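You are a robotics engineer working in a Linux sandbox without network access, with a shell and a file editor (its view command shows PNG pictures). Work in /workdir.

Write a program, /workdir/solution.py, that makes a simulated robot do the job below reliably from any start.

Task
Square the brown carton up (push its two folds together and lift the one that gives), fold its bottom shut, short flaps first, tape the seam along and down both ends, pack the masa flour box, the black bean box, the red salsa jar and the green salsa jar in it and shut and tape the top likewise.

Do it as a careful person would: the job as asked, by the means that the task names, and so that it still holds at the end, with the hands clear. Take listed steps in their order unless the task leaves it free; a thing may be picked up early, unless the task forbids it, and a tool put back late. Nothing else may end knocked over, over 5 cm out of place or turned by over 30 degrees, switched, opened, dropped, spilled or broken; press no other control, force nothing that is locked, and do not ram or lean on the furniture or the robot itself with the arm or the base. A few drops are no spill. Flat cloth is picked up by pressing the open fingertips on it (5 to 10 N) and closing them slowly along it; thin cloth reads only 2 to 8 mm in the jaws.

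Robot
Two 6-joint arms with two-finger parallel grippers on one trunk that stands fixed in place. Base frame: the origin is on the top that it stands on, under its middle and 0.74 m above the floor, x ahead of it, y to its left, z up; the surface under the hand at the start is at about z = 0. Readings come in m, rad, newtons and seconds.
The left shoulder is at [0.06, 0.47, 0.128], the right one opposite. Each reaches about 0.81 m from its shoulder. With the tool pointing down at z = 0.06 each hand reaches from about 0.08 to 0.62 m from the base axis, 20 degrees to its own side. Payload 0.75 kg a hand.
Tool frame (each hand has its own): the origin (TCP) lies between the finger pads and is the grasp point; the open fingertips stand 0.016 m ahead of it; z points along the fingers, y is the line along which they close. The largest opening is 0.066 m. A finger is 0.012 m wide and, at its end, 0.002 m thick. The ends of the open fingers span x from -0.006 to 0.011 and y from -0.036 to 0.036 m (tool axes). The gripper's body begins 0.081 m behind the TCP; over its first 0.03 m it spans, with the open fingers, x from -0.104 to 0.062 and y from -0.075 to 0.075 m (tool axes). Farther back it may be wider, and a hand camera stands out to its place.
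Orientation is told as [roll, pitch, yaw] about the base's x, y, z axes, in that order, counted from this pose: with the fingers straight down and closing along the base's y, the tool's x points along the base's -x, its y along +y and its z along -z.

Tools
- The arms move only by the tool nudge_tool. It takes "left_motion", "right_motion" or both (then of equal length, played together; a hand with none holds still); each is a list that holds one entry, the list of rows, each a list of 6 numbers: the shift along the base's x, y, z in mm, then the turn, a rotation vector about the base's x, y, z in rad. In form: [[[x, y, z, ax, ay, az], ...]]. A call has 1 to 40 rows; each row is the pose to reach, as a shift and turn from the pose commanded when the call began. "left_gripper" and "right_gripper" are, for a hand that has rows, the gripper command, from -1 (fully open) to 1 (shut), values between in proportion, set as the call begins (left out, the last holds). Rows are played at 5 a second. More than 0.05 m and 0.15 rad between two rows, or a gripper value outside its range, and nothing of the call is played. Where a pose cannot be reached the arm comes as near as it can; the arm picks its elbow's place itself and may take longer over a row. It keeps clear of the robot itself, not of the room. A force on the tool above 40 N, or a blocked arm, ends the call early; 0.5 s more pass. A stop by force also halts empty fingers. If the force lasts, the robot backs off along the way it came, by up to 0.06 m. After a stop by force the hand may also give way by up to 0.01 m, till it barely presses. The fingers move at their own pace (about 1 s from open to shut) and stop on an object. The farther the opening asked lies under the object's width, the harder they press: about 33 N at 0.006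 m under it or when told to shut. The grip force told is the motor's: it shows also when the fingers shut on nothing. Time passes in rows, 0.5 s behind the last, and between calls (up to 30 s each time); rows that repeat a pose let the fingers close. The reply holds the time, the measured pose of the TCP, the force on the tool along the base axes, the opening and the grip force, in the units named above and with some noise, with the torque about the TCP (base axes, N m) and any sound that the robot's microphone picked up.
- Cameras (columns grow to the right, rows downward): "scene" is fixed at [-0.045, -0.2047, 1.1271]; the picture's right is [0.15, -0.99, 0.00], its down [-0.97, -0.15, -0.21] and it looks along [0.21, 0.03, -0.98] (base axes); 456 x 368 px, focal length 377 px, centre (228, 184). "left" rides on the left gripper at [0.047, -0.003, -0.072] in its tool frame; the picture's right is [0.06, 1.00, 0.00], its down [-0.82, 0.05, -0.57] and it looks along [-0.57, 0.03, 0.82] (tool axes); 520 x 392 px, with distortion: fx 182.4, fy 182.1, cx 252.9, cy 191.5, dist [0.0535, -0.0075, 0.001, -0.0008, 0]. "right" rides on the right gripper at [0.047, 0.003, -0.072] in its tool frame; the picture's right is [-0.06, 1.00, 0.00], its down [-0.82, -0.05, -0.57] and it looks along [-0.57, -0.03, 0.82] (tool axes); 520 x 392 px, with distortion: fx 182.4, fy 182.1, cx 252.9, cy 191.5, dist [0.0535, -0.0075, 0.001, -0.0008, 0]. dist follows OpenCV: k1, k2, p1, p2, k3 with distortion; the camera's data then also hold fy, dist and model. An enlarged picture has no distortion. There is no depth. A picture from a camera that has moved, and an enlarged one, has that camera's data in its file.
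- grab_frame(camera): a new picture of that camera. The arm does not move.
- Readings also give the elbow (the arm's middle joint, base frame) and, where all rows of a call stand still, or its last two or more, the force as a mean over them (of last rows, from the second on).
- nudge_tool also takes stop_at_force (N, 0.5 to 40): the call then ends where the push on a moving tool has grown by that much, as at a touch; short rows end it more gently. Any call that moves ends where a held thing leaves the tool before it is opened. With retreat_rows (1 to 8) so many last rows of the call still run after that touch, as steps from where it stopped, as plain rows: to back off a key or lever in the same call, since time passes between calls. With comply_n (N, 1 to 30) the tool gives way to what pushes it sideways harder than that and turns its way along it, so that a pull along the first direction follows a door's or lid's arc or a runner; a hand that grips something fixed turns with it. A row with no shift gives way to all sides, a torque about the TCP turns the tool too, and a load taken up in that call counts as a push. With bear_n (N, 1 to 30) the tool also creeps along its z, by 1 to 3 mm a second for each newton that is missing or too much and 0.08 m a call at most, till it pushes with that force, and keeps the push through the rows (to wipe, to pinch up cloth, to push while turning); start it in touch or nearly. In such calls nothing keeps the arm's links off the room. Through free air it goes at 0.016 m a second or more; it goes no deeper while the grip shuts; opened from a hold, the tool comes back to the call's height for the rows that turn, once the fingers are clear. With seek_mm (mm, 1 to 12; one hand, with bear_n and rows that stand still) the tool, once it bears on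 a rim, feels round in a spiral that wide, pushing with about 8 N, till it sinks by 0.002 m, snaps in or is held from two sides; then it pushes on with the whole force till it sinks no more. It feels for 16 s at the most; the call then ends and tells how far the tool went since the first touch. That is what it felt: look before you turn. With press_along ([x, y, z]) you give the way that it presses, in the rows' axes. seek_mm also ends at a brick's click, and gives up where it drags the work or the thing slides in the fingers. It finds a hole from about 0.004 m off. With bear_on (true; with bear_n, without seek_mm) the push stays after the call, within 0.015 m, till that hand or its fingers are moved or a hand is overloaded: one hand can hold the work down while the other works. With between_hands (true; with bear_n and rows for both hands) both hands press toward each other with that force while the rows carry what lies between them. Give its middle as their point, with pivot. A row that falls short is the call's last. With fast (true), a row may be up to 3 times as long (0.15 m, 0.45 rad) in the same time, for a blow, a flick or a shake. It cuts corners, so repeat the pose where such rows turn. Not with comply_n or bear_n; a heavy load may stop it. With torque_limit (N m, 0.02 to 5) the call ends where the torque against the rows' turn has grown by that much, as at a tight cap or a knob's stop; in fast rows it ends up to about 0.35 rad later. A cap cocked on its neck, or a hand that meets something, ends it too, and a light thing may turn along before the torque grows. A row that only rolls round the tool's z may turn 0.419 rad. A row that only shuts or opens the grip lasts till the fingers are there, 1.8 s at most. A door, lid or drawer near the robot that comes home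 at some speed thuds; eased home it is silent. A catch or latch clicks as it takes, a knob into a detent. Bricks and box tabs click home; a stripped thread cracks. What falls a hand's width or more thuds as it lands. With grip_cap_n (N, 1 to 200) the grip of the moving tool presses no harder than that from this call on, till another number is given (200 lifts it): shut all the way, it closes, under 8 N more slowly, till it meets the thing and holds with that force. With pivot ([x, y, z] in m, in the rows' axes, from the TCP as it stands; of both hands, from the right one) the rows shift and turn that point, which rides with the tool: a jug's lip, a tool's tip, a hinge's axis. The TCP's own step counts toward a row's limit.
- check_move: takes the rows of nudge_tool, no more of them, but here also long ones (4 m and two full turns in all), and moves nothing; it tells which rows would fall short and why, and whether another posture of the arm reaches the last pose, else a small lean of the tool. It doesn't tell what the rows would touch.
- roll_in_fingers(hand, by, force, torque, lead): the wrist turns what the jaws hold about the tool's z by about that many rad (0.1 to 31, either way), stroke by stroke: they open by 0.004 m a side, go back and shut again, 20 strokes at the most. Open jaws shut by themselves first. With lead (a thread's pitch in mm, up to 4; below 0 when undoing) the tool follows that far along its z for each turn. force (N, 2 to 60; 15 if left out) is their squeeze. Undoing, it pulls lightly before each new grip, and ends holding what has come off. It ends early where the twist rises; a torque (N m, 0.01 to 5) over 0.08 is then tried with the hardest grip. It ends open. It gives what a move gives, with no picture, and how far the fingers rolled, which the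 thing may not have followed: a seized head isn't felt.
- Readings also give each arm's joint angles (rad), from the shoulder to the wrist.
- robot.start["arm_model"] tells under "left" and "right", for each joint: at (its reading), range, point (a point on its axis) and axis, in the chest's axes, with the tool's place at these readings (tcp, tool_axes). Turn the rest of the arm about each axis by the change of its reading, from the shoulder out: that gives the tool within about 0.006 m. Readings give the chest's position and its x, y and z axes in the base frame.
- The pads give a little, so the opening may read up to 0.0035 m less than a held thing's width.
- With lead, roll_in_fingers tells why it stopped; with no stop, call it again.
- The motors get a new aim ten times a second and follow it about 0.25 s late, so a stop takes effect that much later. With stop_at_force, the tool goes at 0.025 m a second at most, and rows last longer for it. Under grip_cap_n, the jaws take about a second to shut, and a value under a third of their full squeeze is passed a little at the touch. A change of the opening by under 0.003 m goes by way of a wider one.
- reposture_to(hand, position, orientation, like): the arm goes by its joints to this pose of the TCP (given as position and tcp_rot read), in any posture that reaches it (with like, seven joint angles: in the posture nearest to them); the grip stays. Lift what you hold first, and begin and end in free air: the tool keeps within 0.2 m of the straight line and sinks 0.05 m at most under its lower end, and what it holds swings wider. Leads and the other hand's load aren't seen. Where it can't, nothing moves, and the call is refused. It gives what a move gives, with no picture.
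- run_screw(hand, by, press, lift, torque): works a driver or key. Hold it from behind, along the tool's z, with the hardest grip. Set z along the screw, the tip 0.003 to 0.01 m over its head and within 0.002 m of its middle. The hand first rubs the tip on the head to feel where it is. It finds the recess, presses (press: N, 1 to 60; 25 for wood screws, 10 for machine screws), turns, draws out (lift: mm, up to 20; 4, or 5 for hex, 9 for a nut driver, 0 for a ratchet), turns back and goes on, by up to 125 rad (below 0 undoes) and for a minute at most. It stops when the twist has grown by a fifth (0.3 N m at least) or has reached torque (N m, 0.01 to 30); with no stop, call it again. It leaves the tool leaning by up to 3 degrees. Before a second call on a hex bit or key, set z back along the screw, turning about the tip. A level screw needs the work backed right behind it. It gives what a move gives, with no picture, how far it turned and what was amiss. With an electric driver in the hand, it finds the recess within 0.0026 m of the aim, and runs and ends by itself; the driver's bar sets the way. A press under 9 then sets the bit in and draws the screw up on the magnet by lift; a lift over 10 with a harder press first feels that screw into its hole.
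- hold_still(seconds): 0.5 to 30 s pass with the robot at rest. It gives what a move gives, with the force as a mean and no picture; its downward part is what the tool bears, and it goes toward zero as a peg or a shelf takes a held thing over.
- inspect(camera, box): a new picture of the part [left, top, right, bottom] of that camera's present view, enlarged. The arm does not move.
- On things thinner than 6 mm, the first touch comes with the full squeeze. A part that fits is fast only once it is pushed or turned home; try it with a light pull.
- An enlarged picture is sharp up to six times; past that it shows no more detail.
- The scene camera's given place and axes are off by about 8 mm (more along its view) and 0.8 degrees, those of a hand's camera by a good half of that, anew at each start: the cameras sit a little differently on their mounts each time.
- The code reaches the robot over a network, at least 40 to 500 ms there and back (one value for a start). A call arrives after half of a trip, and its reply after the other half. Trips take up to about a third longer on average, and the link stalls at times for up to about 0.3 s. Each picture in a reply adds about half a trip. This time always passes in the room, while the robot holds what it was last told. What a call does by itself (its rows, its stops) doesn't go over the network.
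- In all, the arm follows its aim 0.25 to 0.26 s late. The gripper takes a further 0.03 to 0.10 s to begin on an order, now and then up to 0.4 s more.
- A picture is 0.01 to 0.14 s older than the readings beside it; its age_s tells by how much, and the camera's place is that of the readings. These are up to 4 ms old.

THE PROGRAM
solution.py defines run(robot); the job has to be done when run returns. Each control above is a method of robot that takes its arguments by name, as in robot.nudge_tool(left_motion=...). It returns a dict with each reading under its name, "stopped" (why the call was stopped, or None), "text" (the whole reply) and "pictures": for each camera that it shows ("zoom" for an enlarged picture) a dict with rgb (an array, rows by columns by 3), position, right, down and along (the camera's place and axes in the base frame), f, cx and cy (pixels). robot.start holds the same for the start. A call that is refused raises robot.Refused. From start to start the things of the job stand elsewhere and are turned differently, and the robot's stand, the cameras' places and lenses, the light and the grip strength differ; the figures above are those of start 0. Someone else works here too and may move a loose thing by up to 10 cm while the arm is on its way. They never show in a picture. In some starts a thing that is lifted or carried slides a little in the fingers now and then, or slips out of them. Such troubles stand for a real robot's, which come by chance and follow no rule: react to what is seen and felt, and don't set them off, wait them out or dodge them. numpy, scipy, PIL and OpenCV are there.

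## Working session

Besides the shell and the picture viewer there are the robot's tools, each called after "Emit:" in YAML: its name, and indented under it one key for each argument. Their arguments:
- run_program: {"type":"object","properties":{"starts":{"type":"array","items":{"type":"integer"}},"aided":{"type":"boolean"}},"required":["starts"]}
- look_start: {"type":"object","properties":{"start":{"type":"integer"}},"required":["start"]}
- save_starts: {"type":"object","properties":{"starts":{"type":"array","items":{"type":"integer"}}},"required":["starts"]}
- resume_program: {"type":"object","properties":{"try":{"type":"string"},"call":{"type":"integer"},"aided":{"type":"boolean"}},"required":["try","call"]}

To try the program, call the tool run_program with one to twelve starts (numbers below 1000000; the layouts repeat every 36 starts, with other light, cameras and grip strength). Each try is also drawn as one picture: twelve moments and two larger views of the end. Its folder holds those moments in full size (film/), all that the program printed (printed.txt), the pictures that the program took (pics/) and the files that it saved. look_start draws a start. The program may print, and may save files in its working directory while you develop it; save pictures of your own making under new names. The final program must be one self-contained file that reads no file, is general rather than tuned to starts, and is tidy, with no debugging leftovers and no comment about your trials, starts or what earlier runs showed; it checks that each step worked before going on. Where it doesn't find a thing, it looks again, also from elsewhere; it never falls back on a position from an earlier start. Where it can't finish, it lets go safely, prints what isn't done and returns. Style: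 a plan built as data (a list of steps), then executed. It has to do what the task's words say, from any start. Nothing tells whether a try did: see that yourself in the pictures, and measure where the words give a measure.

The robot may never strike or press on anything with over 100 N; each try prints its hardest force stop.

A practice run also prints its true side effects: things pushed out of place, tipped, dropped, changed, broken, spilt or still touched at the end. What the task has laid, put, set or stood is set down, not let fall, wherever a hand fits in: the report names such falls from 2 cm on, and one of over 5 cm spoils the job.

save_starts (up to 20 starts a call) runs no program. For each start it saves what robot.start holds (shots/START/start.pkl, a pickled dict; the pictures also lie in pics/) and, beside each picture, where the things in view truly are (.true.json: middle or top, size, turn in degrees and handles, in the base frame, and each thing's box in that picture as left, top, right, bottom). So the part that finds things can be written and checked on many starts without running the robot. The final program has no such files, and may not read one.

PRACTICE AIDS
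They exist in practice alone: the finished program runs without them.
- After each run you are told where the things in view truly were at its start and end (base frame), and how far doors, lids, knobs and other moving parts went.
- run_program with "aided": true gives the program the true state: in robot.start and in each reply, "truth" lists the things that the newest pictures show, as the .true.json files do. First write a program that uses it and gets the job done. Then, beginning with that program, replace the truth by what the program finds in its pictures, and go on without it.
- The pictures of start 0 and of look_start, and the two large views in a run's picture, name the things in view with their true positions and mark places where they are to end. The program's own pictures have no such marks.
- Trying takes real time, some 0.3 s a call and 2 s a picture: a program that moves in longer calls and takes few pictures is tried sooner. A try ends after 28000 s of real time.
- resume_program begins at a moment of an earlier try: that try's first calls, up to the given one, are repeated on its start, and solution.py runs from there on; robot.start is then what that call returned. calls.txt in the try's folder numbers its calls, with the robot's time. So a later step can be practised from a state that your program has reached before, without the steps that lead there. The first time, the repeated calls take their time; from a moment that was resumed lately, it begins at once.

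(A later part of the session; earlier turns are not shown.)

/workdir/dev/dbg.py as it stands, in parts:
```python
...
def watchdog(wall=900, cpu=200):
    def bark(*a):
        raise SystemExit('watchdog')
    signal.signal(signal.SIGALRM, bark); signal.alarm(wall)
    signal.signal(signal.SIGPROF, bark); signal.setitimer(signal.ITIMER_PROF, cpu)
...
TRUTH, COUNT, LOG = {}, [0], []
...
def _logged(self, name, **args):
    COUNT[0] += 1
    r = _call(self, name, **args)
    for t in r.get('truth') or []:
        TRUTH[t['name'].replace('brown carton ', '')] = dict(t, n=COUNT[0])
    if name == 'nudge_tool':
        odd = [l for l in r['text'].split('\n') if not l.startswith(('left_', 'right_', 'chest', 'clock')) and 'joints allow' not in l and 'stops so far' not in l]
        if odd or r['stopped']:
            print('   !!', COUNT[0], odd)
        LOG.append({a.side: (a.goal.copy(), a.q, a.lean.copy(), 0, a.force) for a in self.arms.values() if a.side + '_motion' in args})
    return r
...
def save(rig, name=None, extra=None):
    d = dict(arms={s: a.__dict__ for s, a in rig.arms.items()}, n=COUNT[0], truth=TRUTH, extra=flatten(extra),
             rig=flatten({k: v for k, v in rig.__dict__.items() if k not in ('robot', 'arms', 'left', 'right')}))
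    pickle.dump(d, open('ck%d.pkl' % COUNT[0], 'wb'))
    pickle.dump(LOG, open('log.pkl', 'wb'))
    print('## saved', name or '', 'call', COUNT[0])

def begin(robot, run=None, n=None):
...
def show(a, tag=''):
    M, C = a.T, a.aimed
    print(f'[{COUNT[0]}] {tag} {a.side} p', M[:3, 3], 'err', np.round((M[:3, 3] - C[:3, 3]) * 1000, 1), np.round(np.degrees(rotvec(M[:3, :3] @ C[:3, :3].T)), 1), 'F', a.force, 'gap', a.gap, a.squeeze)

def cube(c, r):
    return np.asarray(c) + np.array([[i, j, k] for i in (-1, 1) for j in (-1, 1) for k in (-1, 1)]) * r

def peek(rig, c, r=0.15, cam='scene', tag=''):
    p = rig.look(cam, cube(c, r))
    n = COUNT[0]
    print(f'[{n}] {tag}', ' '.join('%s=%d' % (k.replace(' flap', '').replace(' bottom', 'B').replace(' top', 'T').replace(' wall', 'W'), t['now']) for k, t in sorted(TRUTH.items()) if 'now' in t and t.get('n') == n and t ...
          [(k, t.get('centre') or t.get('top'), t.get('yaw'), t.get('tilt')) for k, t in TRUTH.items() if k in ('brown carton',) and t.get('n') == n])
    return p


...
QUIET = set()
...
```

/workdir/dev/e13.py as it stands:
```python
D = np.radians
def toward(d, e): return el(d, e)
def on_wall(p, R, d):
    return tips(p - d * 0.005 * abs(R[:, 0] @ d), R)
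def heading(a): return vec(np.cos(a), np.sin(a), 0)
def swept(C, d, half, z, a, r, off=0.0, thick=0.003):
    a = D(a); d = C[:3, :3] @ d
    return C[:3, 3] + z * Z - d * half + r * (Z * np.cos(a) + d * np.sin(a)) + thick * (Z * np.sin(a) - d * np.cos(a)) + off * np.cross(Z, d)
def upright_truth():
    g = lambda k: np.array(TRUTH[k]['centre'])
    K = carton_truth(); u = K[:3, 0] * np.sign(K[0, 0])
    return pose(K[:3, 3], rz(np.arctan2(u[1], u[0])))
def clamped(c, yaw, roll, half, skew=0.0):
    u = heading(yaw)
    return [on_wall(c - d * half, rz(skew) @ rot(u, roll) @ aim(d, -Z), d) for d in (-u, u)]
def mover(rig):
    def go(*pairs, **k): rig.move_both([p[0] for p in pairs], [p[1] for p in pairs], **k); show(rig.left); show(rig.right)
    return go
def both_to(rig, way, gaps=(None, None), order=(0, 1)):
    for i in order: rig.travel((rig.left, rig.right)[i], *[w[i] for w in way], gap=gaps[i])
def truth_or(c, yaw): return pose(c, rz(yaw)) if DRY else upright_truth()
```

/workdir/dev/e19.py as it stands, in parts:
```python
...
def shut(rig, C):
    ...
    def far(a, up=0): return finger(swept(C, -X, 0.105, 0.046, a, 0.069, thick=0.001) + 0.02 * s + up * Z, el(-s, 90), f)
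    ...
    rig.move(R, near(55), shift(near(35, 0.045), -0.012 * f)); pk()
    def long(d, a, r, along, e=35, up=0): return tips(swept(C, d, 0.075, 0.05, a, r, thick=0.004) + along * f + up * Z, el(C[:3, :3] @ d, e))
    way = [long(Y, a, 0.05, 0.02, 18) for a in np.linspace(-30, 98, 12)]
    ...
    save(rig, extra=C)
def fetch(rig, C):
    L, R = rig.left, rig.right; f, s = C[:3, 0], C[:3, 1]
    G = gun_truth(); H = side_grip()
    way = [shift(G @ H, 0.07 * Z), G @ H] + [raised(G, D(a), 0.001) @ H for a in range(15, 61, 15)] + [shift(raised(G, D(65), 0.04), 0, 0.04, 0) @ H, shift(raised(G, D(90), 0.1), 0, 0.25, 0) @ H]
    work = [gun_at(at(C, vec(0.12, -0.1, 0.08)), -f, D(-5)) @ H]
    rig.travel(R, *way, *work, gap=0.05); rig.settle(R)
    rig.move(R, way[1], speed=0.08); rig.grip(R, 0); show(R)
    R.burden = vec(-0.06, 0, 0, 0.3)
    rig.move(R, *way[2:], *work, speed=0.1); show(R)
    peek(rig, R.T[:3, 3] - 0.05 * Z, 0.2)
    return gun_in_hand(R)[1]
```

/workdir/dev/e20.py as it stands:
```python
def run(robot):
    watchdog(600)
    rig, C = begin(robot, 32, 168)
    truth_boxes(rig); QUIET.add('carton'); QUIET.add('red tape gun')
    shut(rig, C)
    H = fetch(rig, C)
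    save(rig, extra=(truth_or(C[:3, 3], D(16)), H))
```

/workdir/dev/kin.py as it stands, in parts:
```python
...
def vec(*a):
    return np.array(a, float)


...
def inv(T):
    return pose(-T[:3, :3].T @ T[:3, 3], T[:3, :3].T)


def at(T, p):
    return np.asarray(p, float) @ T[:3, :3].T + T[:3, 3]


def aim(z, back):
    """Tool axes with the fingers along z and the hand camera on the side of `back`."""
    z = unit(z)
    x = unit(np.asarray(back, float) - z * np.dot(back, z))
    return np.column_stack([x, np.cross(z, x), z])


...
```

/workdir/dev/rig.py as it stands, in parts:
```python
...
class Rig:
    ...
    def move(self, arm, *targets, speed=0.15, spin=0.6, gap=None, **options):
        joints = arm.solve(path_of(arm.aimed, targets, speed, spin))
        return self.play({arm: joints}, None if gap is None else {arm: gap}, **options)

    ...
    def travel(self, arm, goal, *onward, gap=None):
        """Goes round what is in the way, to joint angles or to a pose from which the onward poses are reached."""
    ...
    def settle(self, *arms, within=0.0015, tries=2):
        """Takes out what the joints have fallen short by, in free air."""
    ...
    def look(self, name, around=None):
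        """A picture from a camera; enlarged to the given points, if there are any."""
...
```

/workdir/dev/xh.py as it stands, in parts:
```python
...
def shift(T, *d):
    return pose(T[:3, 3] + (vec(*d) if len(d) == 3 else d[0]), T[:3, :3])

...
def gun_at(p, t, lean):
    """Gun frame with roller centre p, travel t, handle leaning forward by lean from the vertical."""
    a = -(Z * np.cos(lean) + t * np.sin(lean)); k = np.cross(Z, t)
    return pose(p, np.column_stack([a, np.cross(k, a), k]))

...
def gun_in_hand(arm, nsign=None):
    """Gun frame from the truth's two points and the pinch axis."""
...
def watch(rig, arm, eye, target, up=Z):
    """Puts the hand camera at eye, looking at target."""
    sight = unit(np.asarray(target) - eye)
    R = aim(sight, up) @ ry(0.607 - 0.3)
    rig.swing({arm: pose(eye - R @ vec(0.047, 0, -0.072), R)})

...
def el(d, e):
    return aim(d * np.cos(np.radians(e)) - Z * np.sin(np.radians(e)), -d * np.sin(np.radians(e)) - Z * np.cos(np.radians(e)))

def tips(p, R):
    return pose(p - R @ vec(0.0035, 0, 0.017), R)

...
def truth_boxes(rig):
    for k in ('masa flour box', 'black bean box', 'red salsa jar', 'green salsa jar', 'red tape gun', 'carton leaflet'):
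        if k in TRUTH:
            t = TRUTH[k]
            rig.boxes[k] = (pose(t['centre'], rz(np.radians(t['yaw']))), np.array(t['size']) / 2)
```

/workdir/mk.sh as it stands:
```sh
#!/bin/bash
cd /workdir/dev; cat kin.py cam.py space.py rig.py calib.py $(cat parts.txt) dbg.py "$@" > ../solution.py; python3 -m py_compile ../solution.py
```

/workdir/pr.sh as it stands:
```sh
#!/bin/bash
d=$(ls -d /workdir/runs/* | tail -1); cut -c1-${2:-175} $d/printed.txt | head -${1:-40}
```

View /workdir/tmp/m.png

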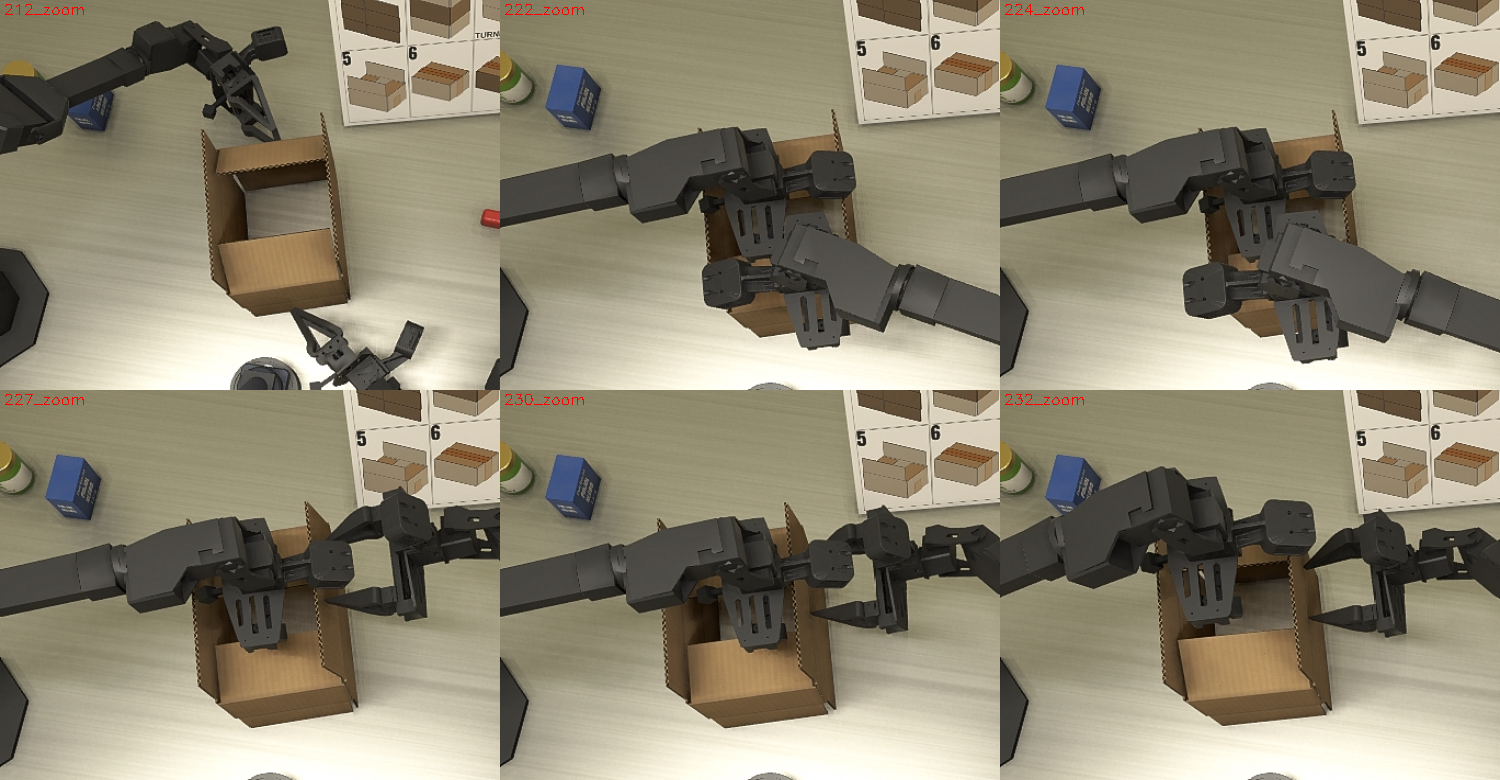

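```bash
cd /workdir/dev; python3 - <<'E'
s=open('e19.py').read()
a=s.index("    def long(d"); b=s.index("def fetch")
s=s[:a]+'''    rig.move(L, far(90, -0.026), speed=0.05); show(L)
    def long(d, a, r, along, e=35, up=0): return tips(swept(C, d, 0.075, 0.05, a, r, thick=0.004) + along * f + up * Z, el(C[:3, :3] @ d, e))
    way = [long(Y, a, np.interp(a, (45, 90), (0.064, 0.05)), 0.0, 18) for a in np.linspace(-25, 102, 12)]
    rig.travel(R, *way)
    for w in (way[1:5], way[5:7], way[7:]):
        rig.move(R, *w, speed=0.06); show(R); show(L); pk()
    save(rig, extra=C)
    rig.move(L, shift(L.aimed, 0.06 * Z), shift(L.aimed, 0.125 * Z + 0.03 * s))
    brace = lambda out: on_wall(at(C, vec(0, -0.078 - out, 0.025)), el(s, 15), s)
    rig.move(R, shift(R.aimed, 0.035 * Z - 0.02 * s), shift(R.aimed, 0.04 * Z - 0.08 * s), brace(0.02), brace(0)); show(R); pk()
    way = [long(-Y, a, 0.058, 0.0, 60) for a in np.linspace(-30, 102, 12)]
    rig.travel(L, shift(way[0], 0.04 * Z), *way)
    rig.move(L, *way[:7], speed=0.06); show(R); show(L); pk()
    rig.move(L, *way[7:], speed=0.06); show(R); show(L); pk()
    rig.move(L, *way[-2:5:-1], shift(way[6], 0.04 * Z))
    rig.move(R, brace(0.05)); pk()
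    save(rig, extra=C)
    C = truth_or(spot, D(16)); f, s = C[:3, 0], C[:3, 1]
    Rs = aim(-Z * np.cos(D(7)) + f * np.sin(D(7)), f)
    way = [tips(at(C, vec(-0.055, 0, 0.053 + h)), Rs) for h in (0.07, 0.05, -0.016)]
    rig.travel(L, *way); rig.settle(L)
    rig.move(L, *way[1:], speed=0.05); show(L); pk()
    save(rig, extra=C)
'''+s[b:]
open('e19.py','w').write(s)
E
../mk.sh xh.py e13.py e19.py e20.py; ../dry.py
```

```text
   ~~ 174 left {'arm': -3}
   ~~ 174 right {'arm': -3}
   ~~ 176 right {'arm': -3}
   ~~ 180 right {'arm': -1}
   ~~ 182 right {'arm': -7}
   ~~ 184 right {'arm': -8}
   ~~ 186 left {'arm': -9} 
dry run OK, calls 205
```

Emit:
resume_program:
  try: "032_start0"
  call: 168
  aided: true

```text
start 0: the program ran to its end; ended at 425 s after 39 calls; force stops 0; side effects: kit carton back bottom is still touched; kit carton front bottom is still touched; kit gun is still touched; picture: runs/037_start0/film.png
truly, at the start (base frame, m): masa flour box middle [0.235, 0.176, 0.038], turned 149.0 degrees; brown carton inside top [0.012, -0.191, 0.079], turned -89.0 degrees; black bean box middle [0.312, -0.132, 0.033], turned 86.0 degrees; red salsa jar middle [0.41, 0.084, 0.036], turned 130.0 degrees; green salsa jar middle [0.223, -0.033, 0.036], turned 179.0 degrees; red tape gun middle [0.328, -0.435, 0.029], turned -87.0 degrees; brown carton back top flap middle [0.147, -0.339, 0.011], turned to 0.0 degrees (shut 90.0, open 0.0); brown carton back wall middle [0.058, -0.34, 0.011], turned to 178.0 degrees (shut 90.0, open 0.0); brown carton front top flap middle [0.145, -0.189, 0.002], turned to 0.0 degrees (shut 90.0, open 0.0); brown carton left top flap middle [0.141, -0.159, 0.008], turned to 0.0 degrees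 (shut 90.0, open 0.0); brown carton back bottom flap middle [-0.031, -0.341, 0.011], turned to 0.0 degrees (shut 90.0, open 0.0); carton leaflet middle [0.603, -0.216, 0.133], turned -76.0 degrees; brown carton left wall middle [0.056, -0.16, 0.008], turned to 2.0 degrees (shut 90.0, open 0.0)
truly, at the end (base frame, m): brown carton middle [0.223, 0.076, 0.126], turned -163.0 degrees; masa flour box middle [0.387, 0.669, 0.038], turned 178.0 degrees; black bean box middle [0.423, 0.371, 0.033], turned -179.0 degrees; red salsa jar middle [0.423, 0.58, 0.036], turned -166.0 degrees; green salsa jar middle [0.437, 0.475, 0.036], turned -109.0 degrees; brown carton right bottom flap middle [0.179, -0.018, 0.174], turned to 89.4 degrees (shut 90.0, open 0.0); red tape gun middle [0.446, -0.043, 0.334], turned -169.0 degrees; brown carton front bottom flap middle [0.233, 0.039, 0.18], turned to 84.9 degrees (shut 90.0, open 0.0); brown carton back bottom flap middle [0.256, -0.036, 0.183], turned to 81.2 degrees (shut 90.0, open 0.0); brown carton right wall middle [0.142, -0.029, 0.126], turned to 89.9 degrees (shut 90.0, open 0.0); brown carton back wall middle [0.266, -0.072, 0.127], turned to 90.1 degrees (shut 90.0, open 0.0); brown carton left bottom flap middle [0.31, 0.021, 0.174], turned to 89.4 degrees (shut 90.0, open 0.0); brown carton right top flap middle [0.142, -0.028, 0.042], turned to 0.1 degrees (shut 90.0, open 0.0); brown carton left wall middle [0.347, 0.032, 0.127], turned to 89.9 degrees (shut 90.0, open 0.0); brown carton back top flap middle [0.266, -0.071, 0.038], turned to 0.6 degrees (shut 90.0, open 0.0); brown carton left top flap middle [0.347, 0.032, 0.042], turned to 0.2 degrees (shut 90.0, open 0.0)
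truly, parts that move: brown carton back top flap turns from 90 (shut) to 0 (open) degrees: 0 at the start, -0.9 to 6.8 on the way, 0.6 at the end; brown carton back wall turns from 90 (shut) to 0 (open) degrees: 178 at the start, 87.5 to 178 on the way, 90.1 at the end; brown carton front top flap turns from 90 (shut) to 0 (open) degrees: 0 at the start, 0 to 5.5 on the way, 1.9 at the end; brown carton left top flap turns from 90 (shut) to 0 (open) degrees: 0 at the start, 0 to 0.2 on the way, 0.2 at the end; brown carton back bottom flap turns from 90 (shut) to 0 (open) degrees: 0 at the start, 0 to 90.6 on the way, 81.2 at the end; brown carton left wall turns from 90 (shut) to 0 (open) degrees: 2 at the start, 2 to 92.5 on the way, 89.9 at the end; brown carton right wall turns from 90 (shut) to 0 (open) degrees: 92 at the start, 89.9 to 92.5 on the way, 89.9 at the end; brown carton right top flap turns from 90 (shut) to 0 (open) degrees: 0.1 at the start, 0.1 to 0.1 on the way, 0.1 at the end
tT=0 leftW=92 rightB=101 rightW=92 [('brown carton', [0.214, 0.084, 0.126], -164.0, 90)]
   ~~ 186 right {'arm': -8}
[186]  right p [ 0.2539 -0.0361  0.1911] err [ 2.6  0.7 12. ] [ 1.8  0.2 -0.5] F [0.8 1.9 9.9] gap 0.0661 0.1
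[186]  left p [0.2368 0.0199 0.1753] err [-0.5  1.5 10.3] [-1.2 -0.7 -0.1] F [ 2.6 -2.6  4.4] gap 0.0651 0.1
[187]  backB=90 backT=0 backW=87 frontB=-1 frontT=4 leftB=101 leftT=0 leftW=92 rightB=101 rightW=92 [('brown carton', [0.215, 0.082, 0.126], -164.0, 90)]
## saved  call 187
   ~~ 188 left {'arm': -9}
[189]  right p [ 0.2659 -0.0896  0.1596] err [-0.7 -0.6 -0.2] [-0.1  0.4  0.1] F [-5.3 -4.6  2.3] gap 0.0661 0.1
[190]  backB=47 backT=0 backW=87 frontB=-1 leftB=88 leftT=0 leftW=92 rightB=84 rightT=0 rightW=92 [('brown carton', [0.215, 0.081, 0.127], -164.0, 90)]
[192]  right p [ 0.27   -0.0916  0.1582] err [ 3.5 -2.6 -1.6] [-0.5 -0.2 -0.2] F [-1.5 -8.8  0.5] gap 0.0661 0.0
[192]  left p [0.2322 0.049  0.2436] err [4.7 4.2 4.4] [-0.1 -0.6  0.5] F [-2.6 13.9  1.5] gap 0.0651 0.1
[193]  backB=45 backT=0 backW=89 frontB=34 frontT=1 leftB=87 leftW=90 rightB=86 rightT=0 rightW=90 [('brown carton', [0.222, 0.075, 0.154], -163.0, 101)]
[194]  right p [ 0.273  -0.0922  0.1594] err [ 6.5 -3.2 -0.4] [-0.1  0.1 -0.8] F [-2.3 -8.5  0.4] gap 0.0661 0.1
[194]  left p [0.2381 0.0237 0.1956] err [ 4.5 -0.3 10.2] [-1.2 -0.6  0.4] F [-0.1  2.9 12.3] gap 0.0652 0.2
[195]  backB=45 backT=6 backW=88 frontB=90 frontT=1 leftB=90 leftW=91 rightB=90 rightT=0 rightW=91 [('brown carton', [0.225, 0.071, 0.126], -164.0, 90)]
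[198]  backB=45 backT=1 backW=90 frontB=45 leftB=86 leftT=0 leftW=89 rightB=86 rightT=0 rightW=89 [('brown carton', [0.223, 0.075, 0.127], -163.0, 90)]
## saved  call 198
[200]  left p [ 0.1867 -0.0161  0.1989] err [ 0.2 -0.3 18.4] [-2.4 -0.6  0.1] F [ 1.6 -9.4 12.4] gap 0.0646 0.2
[201]  backB=81 backT=1 backW=90 frontB=84 frontT=1 leftB=89 leftW=89 rightB=89 rightT=0 rightW=89 [('brown carton', [0.223, 0.075, 0.126], -163.0, 90)]
## saved  call 201
[204]  right p [ 0.3165 -0.3977  0.0251] err [-1.3  0.4 -0.9] [-0.2  0.2 -0.1] F [1.3 1.2 4. ] gap 0.022 32.4
[206]  right p [ 0.4324 -0.0415  0.3714] err [ 0.4  0.5 -6.7] [-0.6  0.2 -0. ] F [-11.7  -7.6  -8.3] gap 0.022 32.8
[207]  backB=81 backW=90 frontB=84 frontT=1 leftB=89 leftW=89 rightB=89 rightT=0 rightW=89 [('brown carton', [0.223, 0.076, 0.126], -163.0, 90)]
  gun: roller [ 0.3822 -0.0601  0.1994] grip at [-0.1761  0.0373 -0.0055] alpha 88.9 pitch -1.1 gap 0.022
## saved  call 207
```

```bash
cd /workdir; ./mont.py last zoom 4 450 -11:; ./pr.sh 24
```

```text
/workdir/runs/037_start0 11
[173]  left p [0.2595 0.0234 0.2429] err [-0.5 -1.6  1. ] [ 0.3 -0.  -0.1] F [  7.7 -14.8   6.3] gap 0.0655 0.0
[173]  right p [ 0.1358 -0.0651  0.2205] err [ 1.1 -0.5  1.3] [ 0.  -0.2  0. ] F [-0.3  2.2  2.8] gap 0.0659 0.1
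   ~~ 176 left {'arm': -3}
   ~~ 176 right {'arm': -3}
[176]  left p [0.2371 0.0188 0.1828] err [-0.2  0.4  5.8] [-0.6 -0.3  0.1] F [ 4.9 -9.9  6.4] gap 0.0655 0.2
[176]  right p [ 0.1474 -0.0591  0.1846] err [-2.3  1.1  5.2] [ 1.   0.1 -0.1] F [-0.7  1.8  8.9] gap 0.0655 0.0
[177]  backT=1 backW=88 frontT=1 leftB=96 leftW=91 rightB=101 rightT=0 rightW=91 [('brown carton', [0.216, 0.077, 0.126], -164.0, 90)]
   ~~ 178 right {'arm': -3}
[179]  backT=1 backW=88 frontT=0 leftB=95 leftT=0 leftW=91 rightB=95 rightW=91 [('brown carton', [0.216, 0.076, 0.126], -164.0, 90)]
[180]  left p [0.2371 0.0189 0.1764] err [-0.2  0.5 11.4] [-1.4 -0.6  0.1] F [ 3.2 -9.2  9.1] gap 0.0659 1.0
   ~~ 182 right {'arm': -1}
[182]  right p [ 0.2644 -0.0691  0.2479] err [ 4.6 -3.3  1.2] [ 0.1  0.2 -0.8] F [-3.1 -8.8  0.8] gap 0.0661 0.2
[182]  left p [0.237  0.0198 0.1757] err [-0.3  1.4 10.7] [-1.2 -0.7  0.1] F [ 3.  -4.3  5.9] gap 0.0651 0.0
[183]  backB=11 backT=1 backW=87 frontB=-1 frontT=2 leftB=101 leftT=0 leftW=92 rightB=101 rightW=92 [('brown carton', [0.216, 0.079, 0.126], -164.0, 90)]
   ~~ 184 right {'arm': -7}
[184]  right p [ 0.2581 -0.0464  0.2414] err [ 4.6 -2.   7.2] [ 0.9  0.1 -0.9] F [ -3.1 -10.    5.8] gap 0.0661 0.1
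[184]  left p [0.2368 0.0203 0.1755] err [-0.5  1.9 10.5] [-1.1 -0.7  0.1] F [ 2.2 -4.   4.6] gap 0.0651 0.1
[185]  backB=29 backT=0 backW=87 frontB=-1 frontT=5 leftB=101 leftT=0 leftW=92 rightB=101 rightW=92 [('brown carton', [0.214, 0.084, 0.126], -164.0, 90)]
   ~~ 186 right {'arm': -8}
[186]  right p [ 0.2539 -0.0361  0.1911] err [ 2.6  0.7 12. ] [ 1.8  0.2 -0.5] F [0.8 1.9 9.9] gap 0.0661 0.1
[186]  left p [0.2368 0.0199 0.1753] err [-0.5  1.5 10.3] [-1.2 -0.7 -0.1] F [ 2.6 -2.6  4.4] gap 0.0651 0.1
[187]  backB=90 backT=0 backW=87 frontB=-1 frontT=4 leftB=101 leftT=0 leftW=92 rightB=101 rightW=92 [('brown carton', [0.215, 0.082, 0.126], -164.0, 90)]
## saved  call 187
   ~~ 188 left {'arm': -9}
```

View /workdir/tmp/m.png

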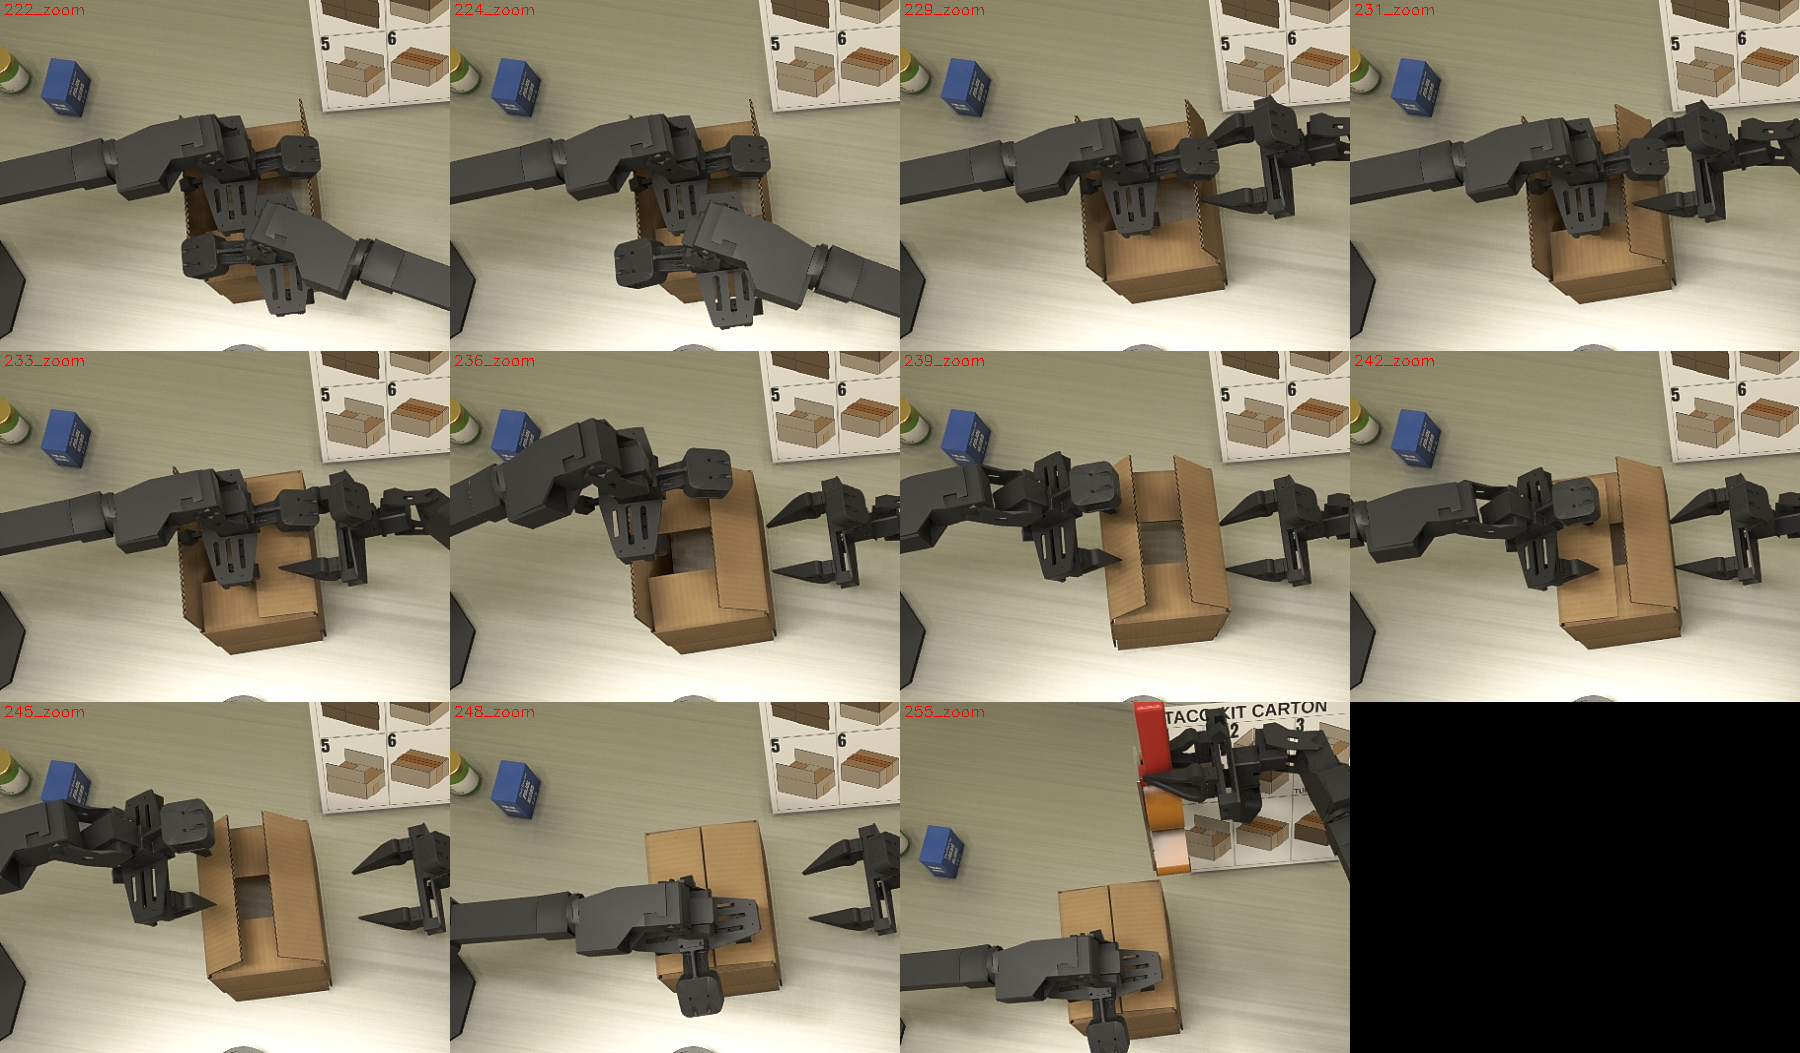

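```bash
cd /workdir/dev; cat > e21.py <<'E'
def run(robot):
    watchdog(600)
    rig, (C, H) = begin(robot, 37, 207)
    truth_boxes(rig); QUIET.add('carton'); QUIET.add('red tape gun')
    L, R = rig.left, rig.right; f, s = C[:3, 0], C[:3, 1]; spot = C[:3, 3]
    R.burden = vec(-0.06, 0, 0, 0.55)
    rig.move(L, shift(L.aimed, -0.008 * Z), speed=0.05)
    g = lambda x, z, lean: gun_at(at(C, vec(x, 0, z)), -f, D(lean)) @ H
    def go(*w, speed=0.04):
        rig.move(R, *[g(*p) for p in w], speed=speed, spin=0.4); show(R); print('   roller', at(inv(C), (R.T @ inv(H))[:3, 3]))
    pk = lambda: peek(rig, spot + 0.05 * Z, 0.17)
    go((0.14, 0.07, -5), (0.135, 0.012, -10), speed=0.1); rig.settle(R); pk(); gun_in_hand(R)
    go((0.114, 0.012, -10)); pk()
    go((0.114, 0.054, -8))
    go((0.112, 0.059, -5), (0.105, 0.060, -3), (0.06, 0.056, 0)); pk()
    go((0.025, 0.056, 0)); pk()
    save(rig, extra=(C, H))
    rig.move(L, shift(L.aimed, 0.04 * Z)); pk()
    rig.move(L, shift(L.aimed, 0.05 * Z + 0.12 * s)); pk()
    watch(rig, L, at(C, vec(0.08, 0.17, 0.12)), at(C, vec(0.07, 0, 0.05))); rig.look('left'); rig.look('left', cube(at(C, vec(0.06, 0, 0.06)), 0.06))
    save(rig, extra=(C, H))
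E
../mk.sh xh.py e13.py e19.py e21.py; ../dry.py
```

```text
   ~~ 209 right {'carton leaflet': -26}
   ~~ 211 right {'carton leaflet': -19}
   ~~ 213 right {'carton leaflet': -4}
   ~~ 214 right {'carton leaflet': 2} 
dry run OK, calls 224
```

Emit:
resume_program:
  try: "037_start0"
  call: 207
  aided: true

```text
start 0: the program ran to its end; ended at 453 s after 19 calls; force stops 0; side effects: kit gun is still touched; picture: runs/038_start0/film.png
truly, at the start (base frame, m): masa flour box middle [0.235, 0.176, 0.038], turned 149.0 degrees; brown carton inside top [0.012, -0.191, 0.079], turned -89.0 degrees; black bean box middle [0.312, -0.132, 0.033], turned 86.0 degrees; red salsa jar middle [0.41, 0.084, 0.036], turned 130.0 degrees; green salsa jar middle [0.223, -0.033, 0.036], turned 179.0 degrees; red tape gun middle [0.328, -0.435, 0.029], turned -87.0 degrees; brown carton back top flap middle [0.147, -0.339, 0.011], turned to 0.0 degrees (shut 90.0, open 0.0); brown carton back wall middle [0.058, -0.34, 0.011], turned to 178.0 degrees (shut 90.0, open 0.0); brown carton front top flap middle [0.145, -0.189, 0.002], turned to 0.0 degrees (shut 90.0, open 0.0); brown carton left top flap middle [0.141, -0.159, 0.008], turned to 0.0 degrees (shut 90.0, open 0.0); brown carton back bottom flap middle [-0.031, -0.341, 0.011], turned to 0.0 degrees (shut 90.0, open 0.0); carton leaflet middle [0.603, -0.216, 0.133], turned -76.0 degrees; brown carton left wall middle [0.056, -0.16, 0.008], turned to 2.0 degrees (shut 90.0, open 0.0)
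truly, at the end (base frame, m): brown carton middle [0.221, 0.08, 0.127], turned -163.0 degrees; brown carton inside top [0.243, 0.006, 0.171], turned -163.0 degrees; black bean box middle [0.423, 0.371, 0.033], turned -179.0 degrees; red salsa jar middle [0.423, 0.58, 0.036], turned -166.0 degrees; green salsa jar middle [0.437, 0.475, 0.036], turned -109.0 degrees; red tape gun middle [0.317, 0.025, 0.334], turned 101.0 degrees; brown carton front bottom flap middle [0.232, 0.043, 0.178], turned to 89.5 degrees (shut 90.0, open 0.0); brown carton left bottom flap middle [0.309, 0.026, 0.173], turned to 89.7 degrees (shut 90.0, open 0.0); brown carton left wall middle [0.345, 0.037, 0.126], turned to 89.9 degrees (shut 90.0, open 0.0); brown carton back bottom flap middle [0.254, -0.031, 0.178], turned to 89.4 degrees (shut 90.0, open 0.0); brown carton front top flap middle [0.221, 0.079, 0.038], turned to 0.9 degrees (shut 90.0, open 0.0); brown carton right bottom flap middle [0.177, -0.014, 0.173], turned to 89.7 degrees (shut 90.0, open 0.0); brown carton left top flap middle [0.345, 0.037, 0.042], turned to 0.2 degrees (shut 90.0, open 0.0); brown carton back wall middle [0.266, -0.067, 0.126], turned to 90.1 degrees (shut 90.0, open 0.0); brown carton right wall middle [0.141, -0.025, 0.127], turned to 89.9 degrees (shut 90.0, open 0.0); brown carton back top flap middle [0.266, -0.067, 0.038], turned to 0.1 degrees (shut 90.0, open 0.0)
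truly, parts that move: brown carton back top flap turns from 90 (shut) to 0 (open) degrees: 0 at the start, -0.5 to 9.6 on the way, 0.1 at the end; brown carton back wall turns from 90 (shut) to 0 (open) degrees: 178 at the start, 87.5 to 178 on the way, 90.1 at the end; brown carton front top flap turns from 90 (shut) to 0 (open) degrees: 0 at the start, 0 to 5.2 on the way, 0.9 at the end; brown carton left top flap turns from 90 (shut) to 0 (open) degrees: 0 at the start, 0 to 0.2 on the way, 0.2 at the end; brown carton back bottom flap turns from 90 (shut) to 0 (open) degrees: 0 at the start, 0 to 90.6 on the way, 89.4 at the end; brown carton left wall turns from 90 (shut) to 0 (open) degrees: 2 at the start, 2 to 92.5 on the way, 89.9 at the end; brown carton right wall turns from 90 (shut) to 0 (open) degrees: 92 at the start, 89.9 to 92.5 on the way, 89.9 at the end; brown carton right top flap turns from 90 (shut) to 0 (open) degrees: 0.1 at the start, 0.1 to 0.1 on the way, 0.1 at the end
   ~~ 209 right {'carton leaflet': -26}
[209]  right p [0.4365 0.0652 0.3021] err [-0.3  0.7 -3.4] [-0.3  0.2 -0.2] F [1.2 2.8 0.2] gap 0.0218 32.4
   roller [0.1341 0.0003 0.0089]
   ~~ 210 right {'carton leaflet': -26}
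   ~~ 211 right {'carton leaflet': -26}
[212]  backB=85 backW=90 frontB=90 frontT=1 leftB=89 leftW=89 rightB=89 rightT=0 rightW=89 [('brown carton', [0.223, 0.076, 0.126], -164.0, 90)]
  gun: roller [0.3737 0.0398 0.1382] grip at [-0.1765  0.0381 -0.005 ] alpha 88.9 pitch -0.8 gap 0.0218
   ~~ 213 right {'carton leaflet': -19}
[213]  right p [0.4209 0.0554 0.3106] err [ 4.2 -3.1  5.1] [ 0.5 -0.9 -0.7] F [16.9 13.3 -1.6] gap 0.0219 33.0
   roller [ 0.1201 -0.0028  0.0159]
[214]  backB=85 backW=90 frontB=90 frontT=1 leftB=89 leftW=90 rightB=89 rightT=0 rightW=89 [('brown carton', [0.223, 0.076, 0.126], -164.0, 90)]
   ~~ 215 right {'carton leaflet': -4}
[215]  right p [0.4121 0.0551 0.3539] err [ 1.  -1.7  4.1] [ 0.2 -0.2 -0.2] F [ 0.5  0.5 -9.3] gap 0.0218 32.5
   roller [ 0.1152 -0.0012  0.0579]
   ~~ 216 right {'carton leaflet': 2}
[216]  right p [0.3372 0.0307 0.3711] err [ 1.  -3.9 12.5] [ 0.7  0.  -0.3] F [10.3  8.9  0.8] gap 0.0218 33.4
   roller [ 0.0605 -0.0016  0.0683]
[217]  backB=88 backW=90 frontB=90 frontT=1 leftB=90 leftW=89 rightB=90 rightT=0 rightW=89 [('brown carton', [0.223, 0.076, 0.126], -164.0, 90)]
[218]  right p [0.3039 0.0223 0.3708] err [ 1.3 -2.3 12.1] [ 1.   0.  -0.5] F [9.3 8.8 0.5] gap 0.0218 33.2
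   roller [0.0264 0.0008 0.0679]
[219]  backB=88 backW=90 frontB=90 frontT=1 leftB=90 leftW=89 rightB=90 rightT=0 rightW=89 [('brown carton', [0.223, 0.076, 0.126], -164.0, 90)]
## saved  call 219
   !! 220 ['heard: rip']
[221]  backB=88 backT=0 backW=90 frontB=87 leftB=89 leftW=89 rightB=89 rightT=0 rightW=89 [('brown carton', [0.223, 0.077, 0.126], -164.0, 90)]
[223]  backB=88 backW=90 frontB=87 frontT=2 leftB=89 leftW=89 rightB=89 rightT=0 rightW=89 [('brown carton', [0.223, 0.077, 0.126], -164.0, 90)]
   !! 224 ['heard: rip, rip']
## saved  call 226
```

```bash
cd /workdir; ./mont.py last zoom,left 4 450 -8:
```

```text
/workdir/runs/038_start0 8
```

View /workdir/tmp/m.png

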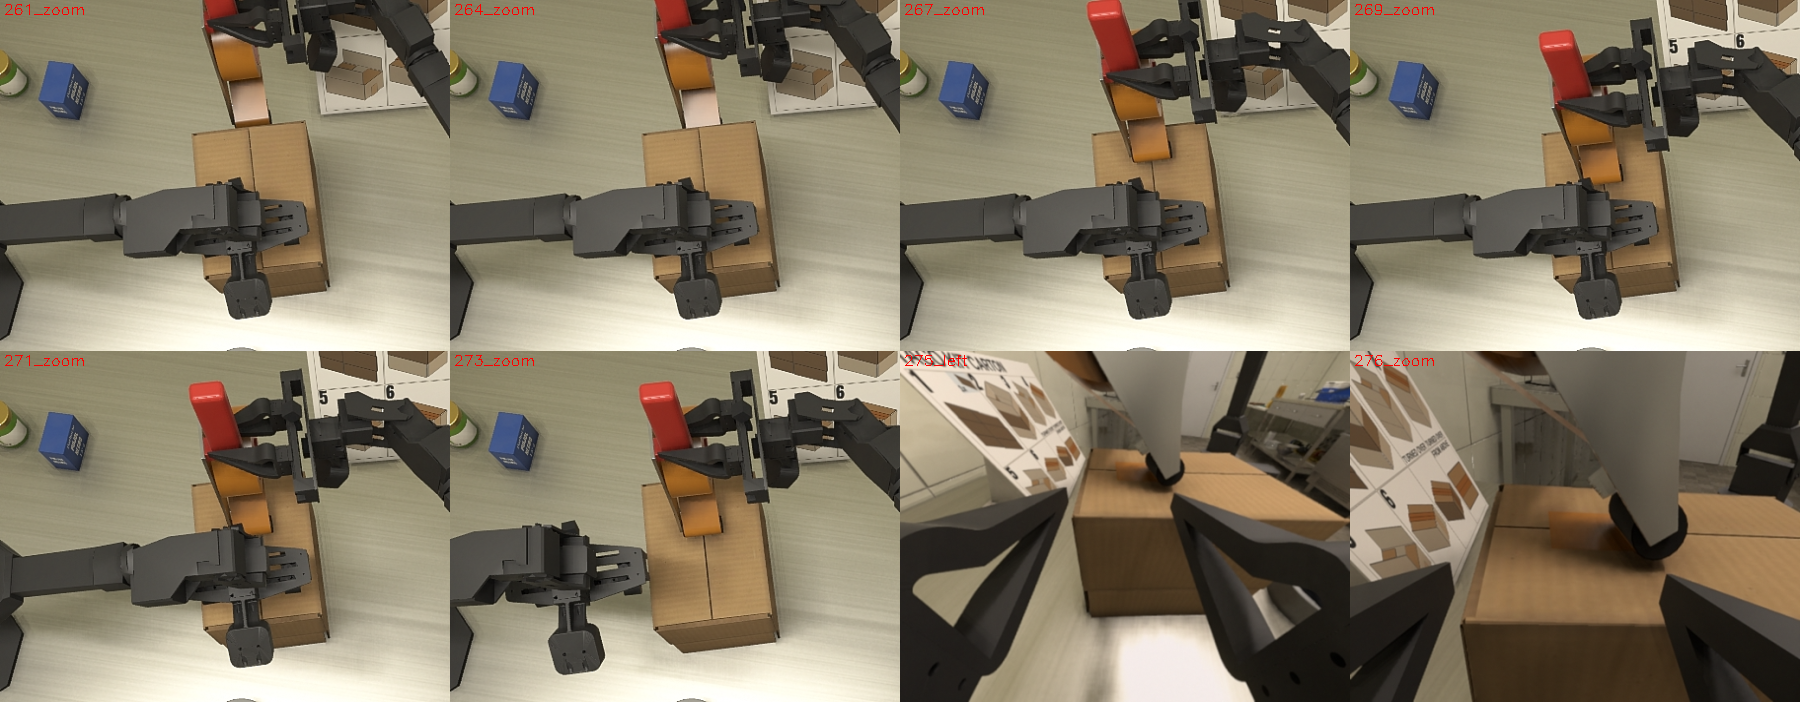

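```bash
cd /workdir; python3 -c "
import cv2
im=cv2.imread('runs/038_start0/pics/276_zoom.png'); print(im.shape)
cv2.imwrite('tmp/m.png',cv2.resize(im[60:330,120:480],None,fx=3,fy=3,interpolation=cv2.INTER_CUBIC))"; ls runs/038_start0/film
```

```text
(392, 520, 3)
00_328s.png
01_348s.png
02_348s.png
03_368s.png
04_368s.png
05_389s.png
06_389s.png
07_410s.png
08_410s.png
09_433s.png
10_433s.png
11_453s.png
```

View /workdir/tmp/m.png

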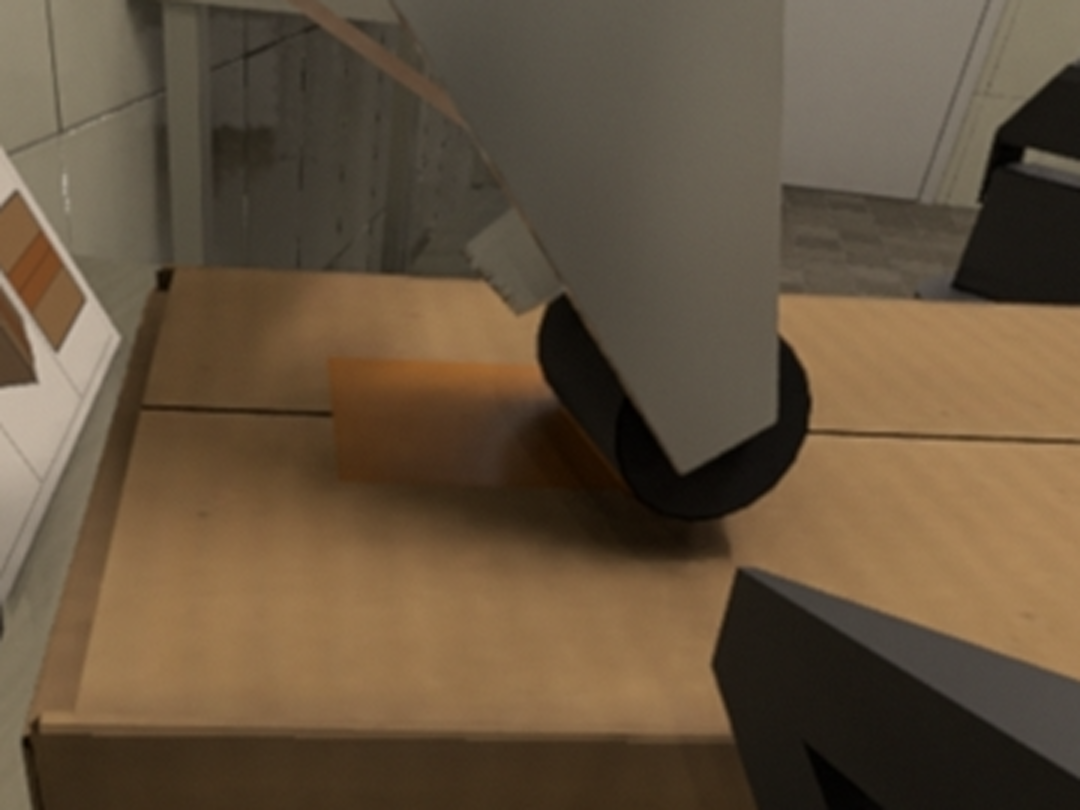

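```bash
cd /workdir/dev; python3 - <<'E'
s=open('dbg.py').read()
s=s.replace("    if name == 'nudge_tool':\n        odd","    if name != 'nudge_tool' and 'heard' in r.get('text', ''): print('   !!', COUNT[0], name, [l for l in r['text'].split('\\n') if 'heard' in l])\n    if name == 'nudge_tool':\n        odd")
open('dbg.py','w').write(s)
E
cat > e22.py <<'E'
def run(robot):
    watchdog(600)
    rig, (C, H) = begin(robot, 38, 226)
    QUIET.update(['carton', 'red tape gun', 'carton leaflet'])
    L, R = rig.left, rig.right; f, s = C[:3, 0], C[:3, 1]; spot = C[:3, 3]
    g = lambda x, z, lean: gun_at(at(C, vec(x, 0, z)), -f, D(lean)) @ H
    def go(*w, speed=0.04):
        rig.move(R, *[g(*p) for p in w], speed=speed, spin=0.4); show(R); print('   roller', at(inv(C), (R.T @ inv(H))[:3, 3]))
    def pk(x=0.0): peek(rig, at(C, vec(x, 0, 0.06)), 0.06, 'left')
    watch(rig, L, at(C, vec(0.19, 0.16, 0.10)), at(C, vec(0.09, 0, 0.05))); pk(0.09)
    watch(rig, L, at(C, vec(0.0, 0.19, 0.12)), at(C, vec(0.0, 0, 0.06)))
    go((-0.005, 0.056, 0)); pk()
    go((-0.035, 0.056, 0)); pk()
    go((-0.035, 0.07, 0)); pk()
    go((-0.045, 0.085, 0)); pk()
    go((-0.045, 0.085, -20)); pk()
    go((-0.045, 0.095, -30)); pk()
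    go((-0.06, 0.11, -30)); pk()
    peek(rig, spot + 0.05 * Z, 0.17)
E
../mk.sh xh.py e13.py e19.py e22.py; ../dry.py
```

```text
 
dry run OK, calls 244
```

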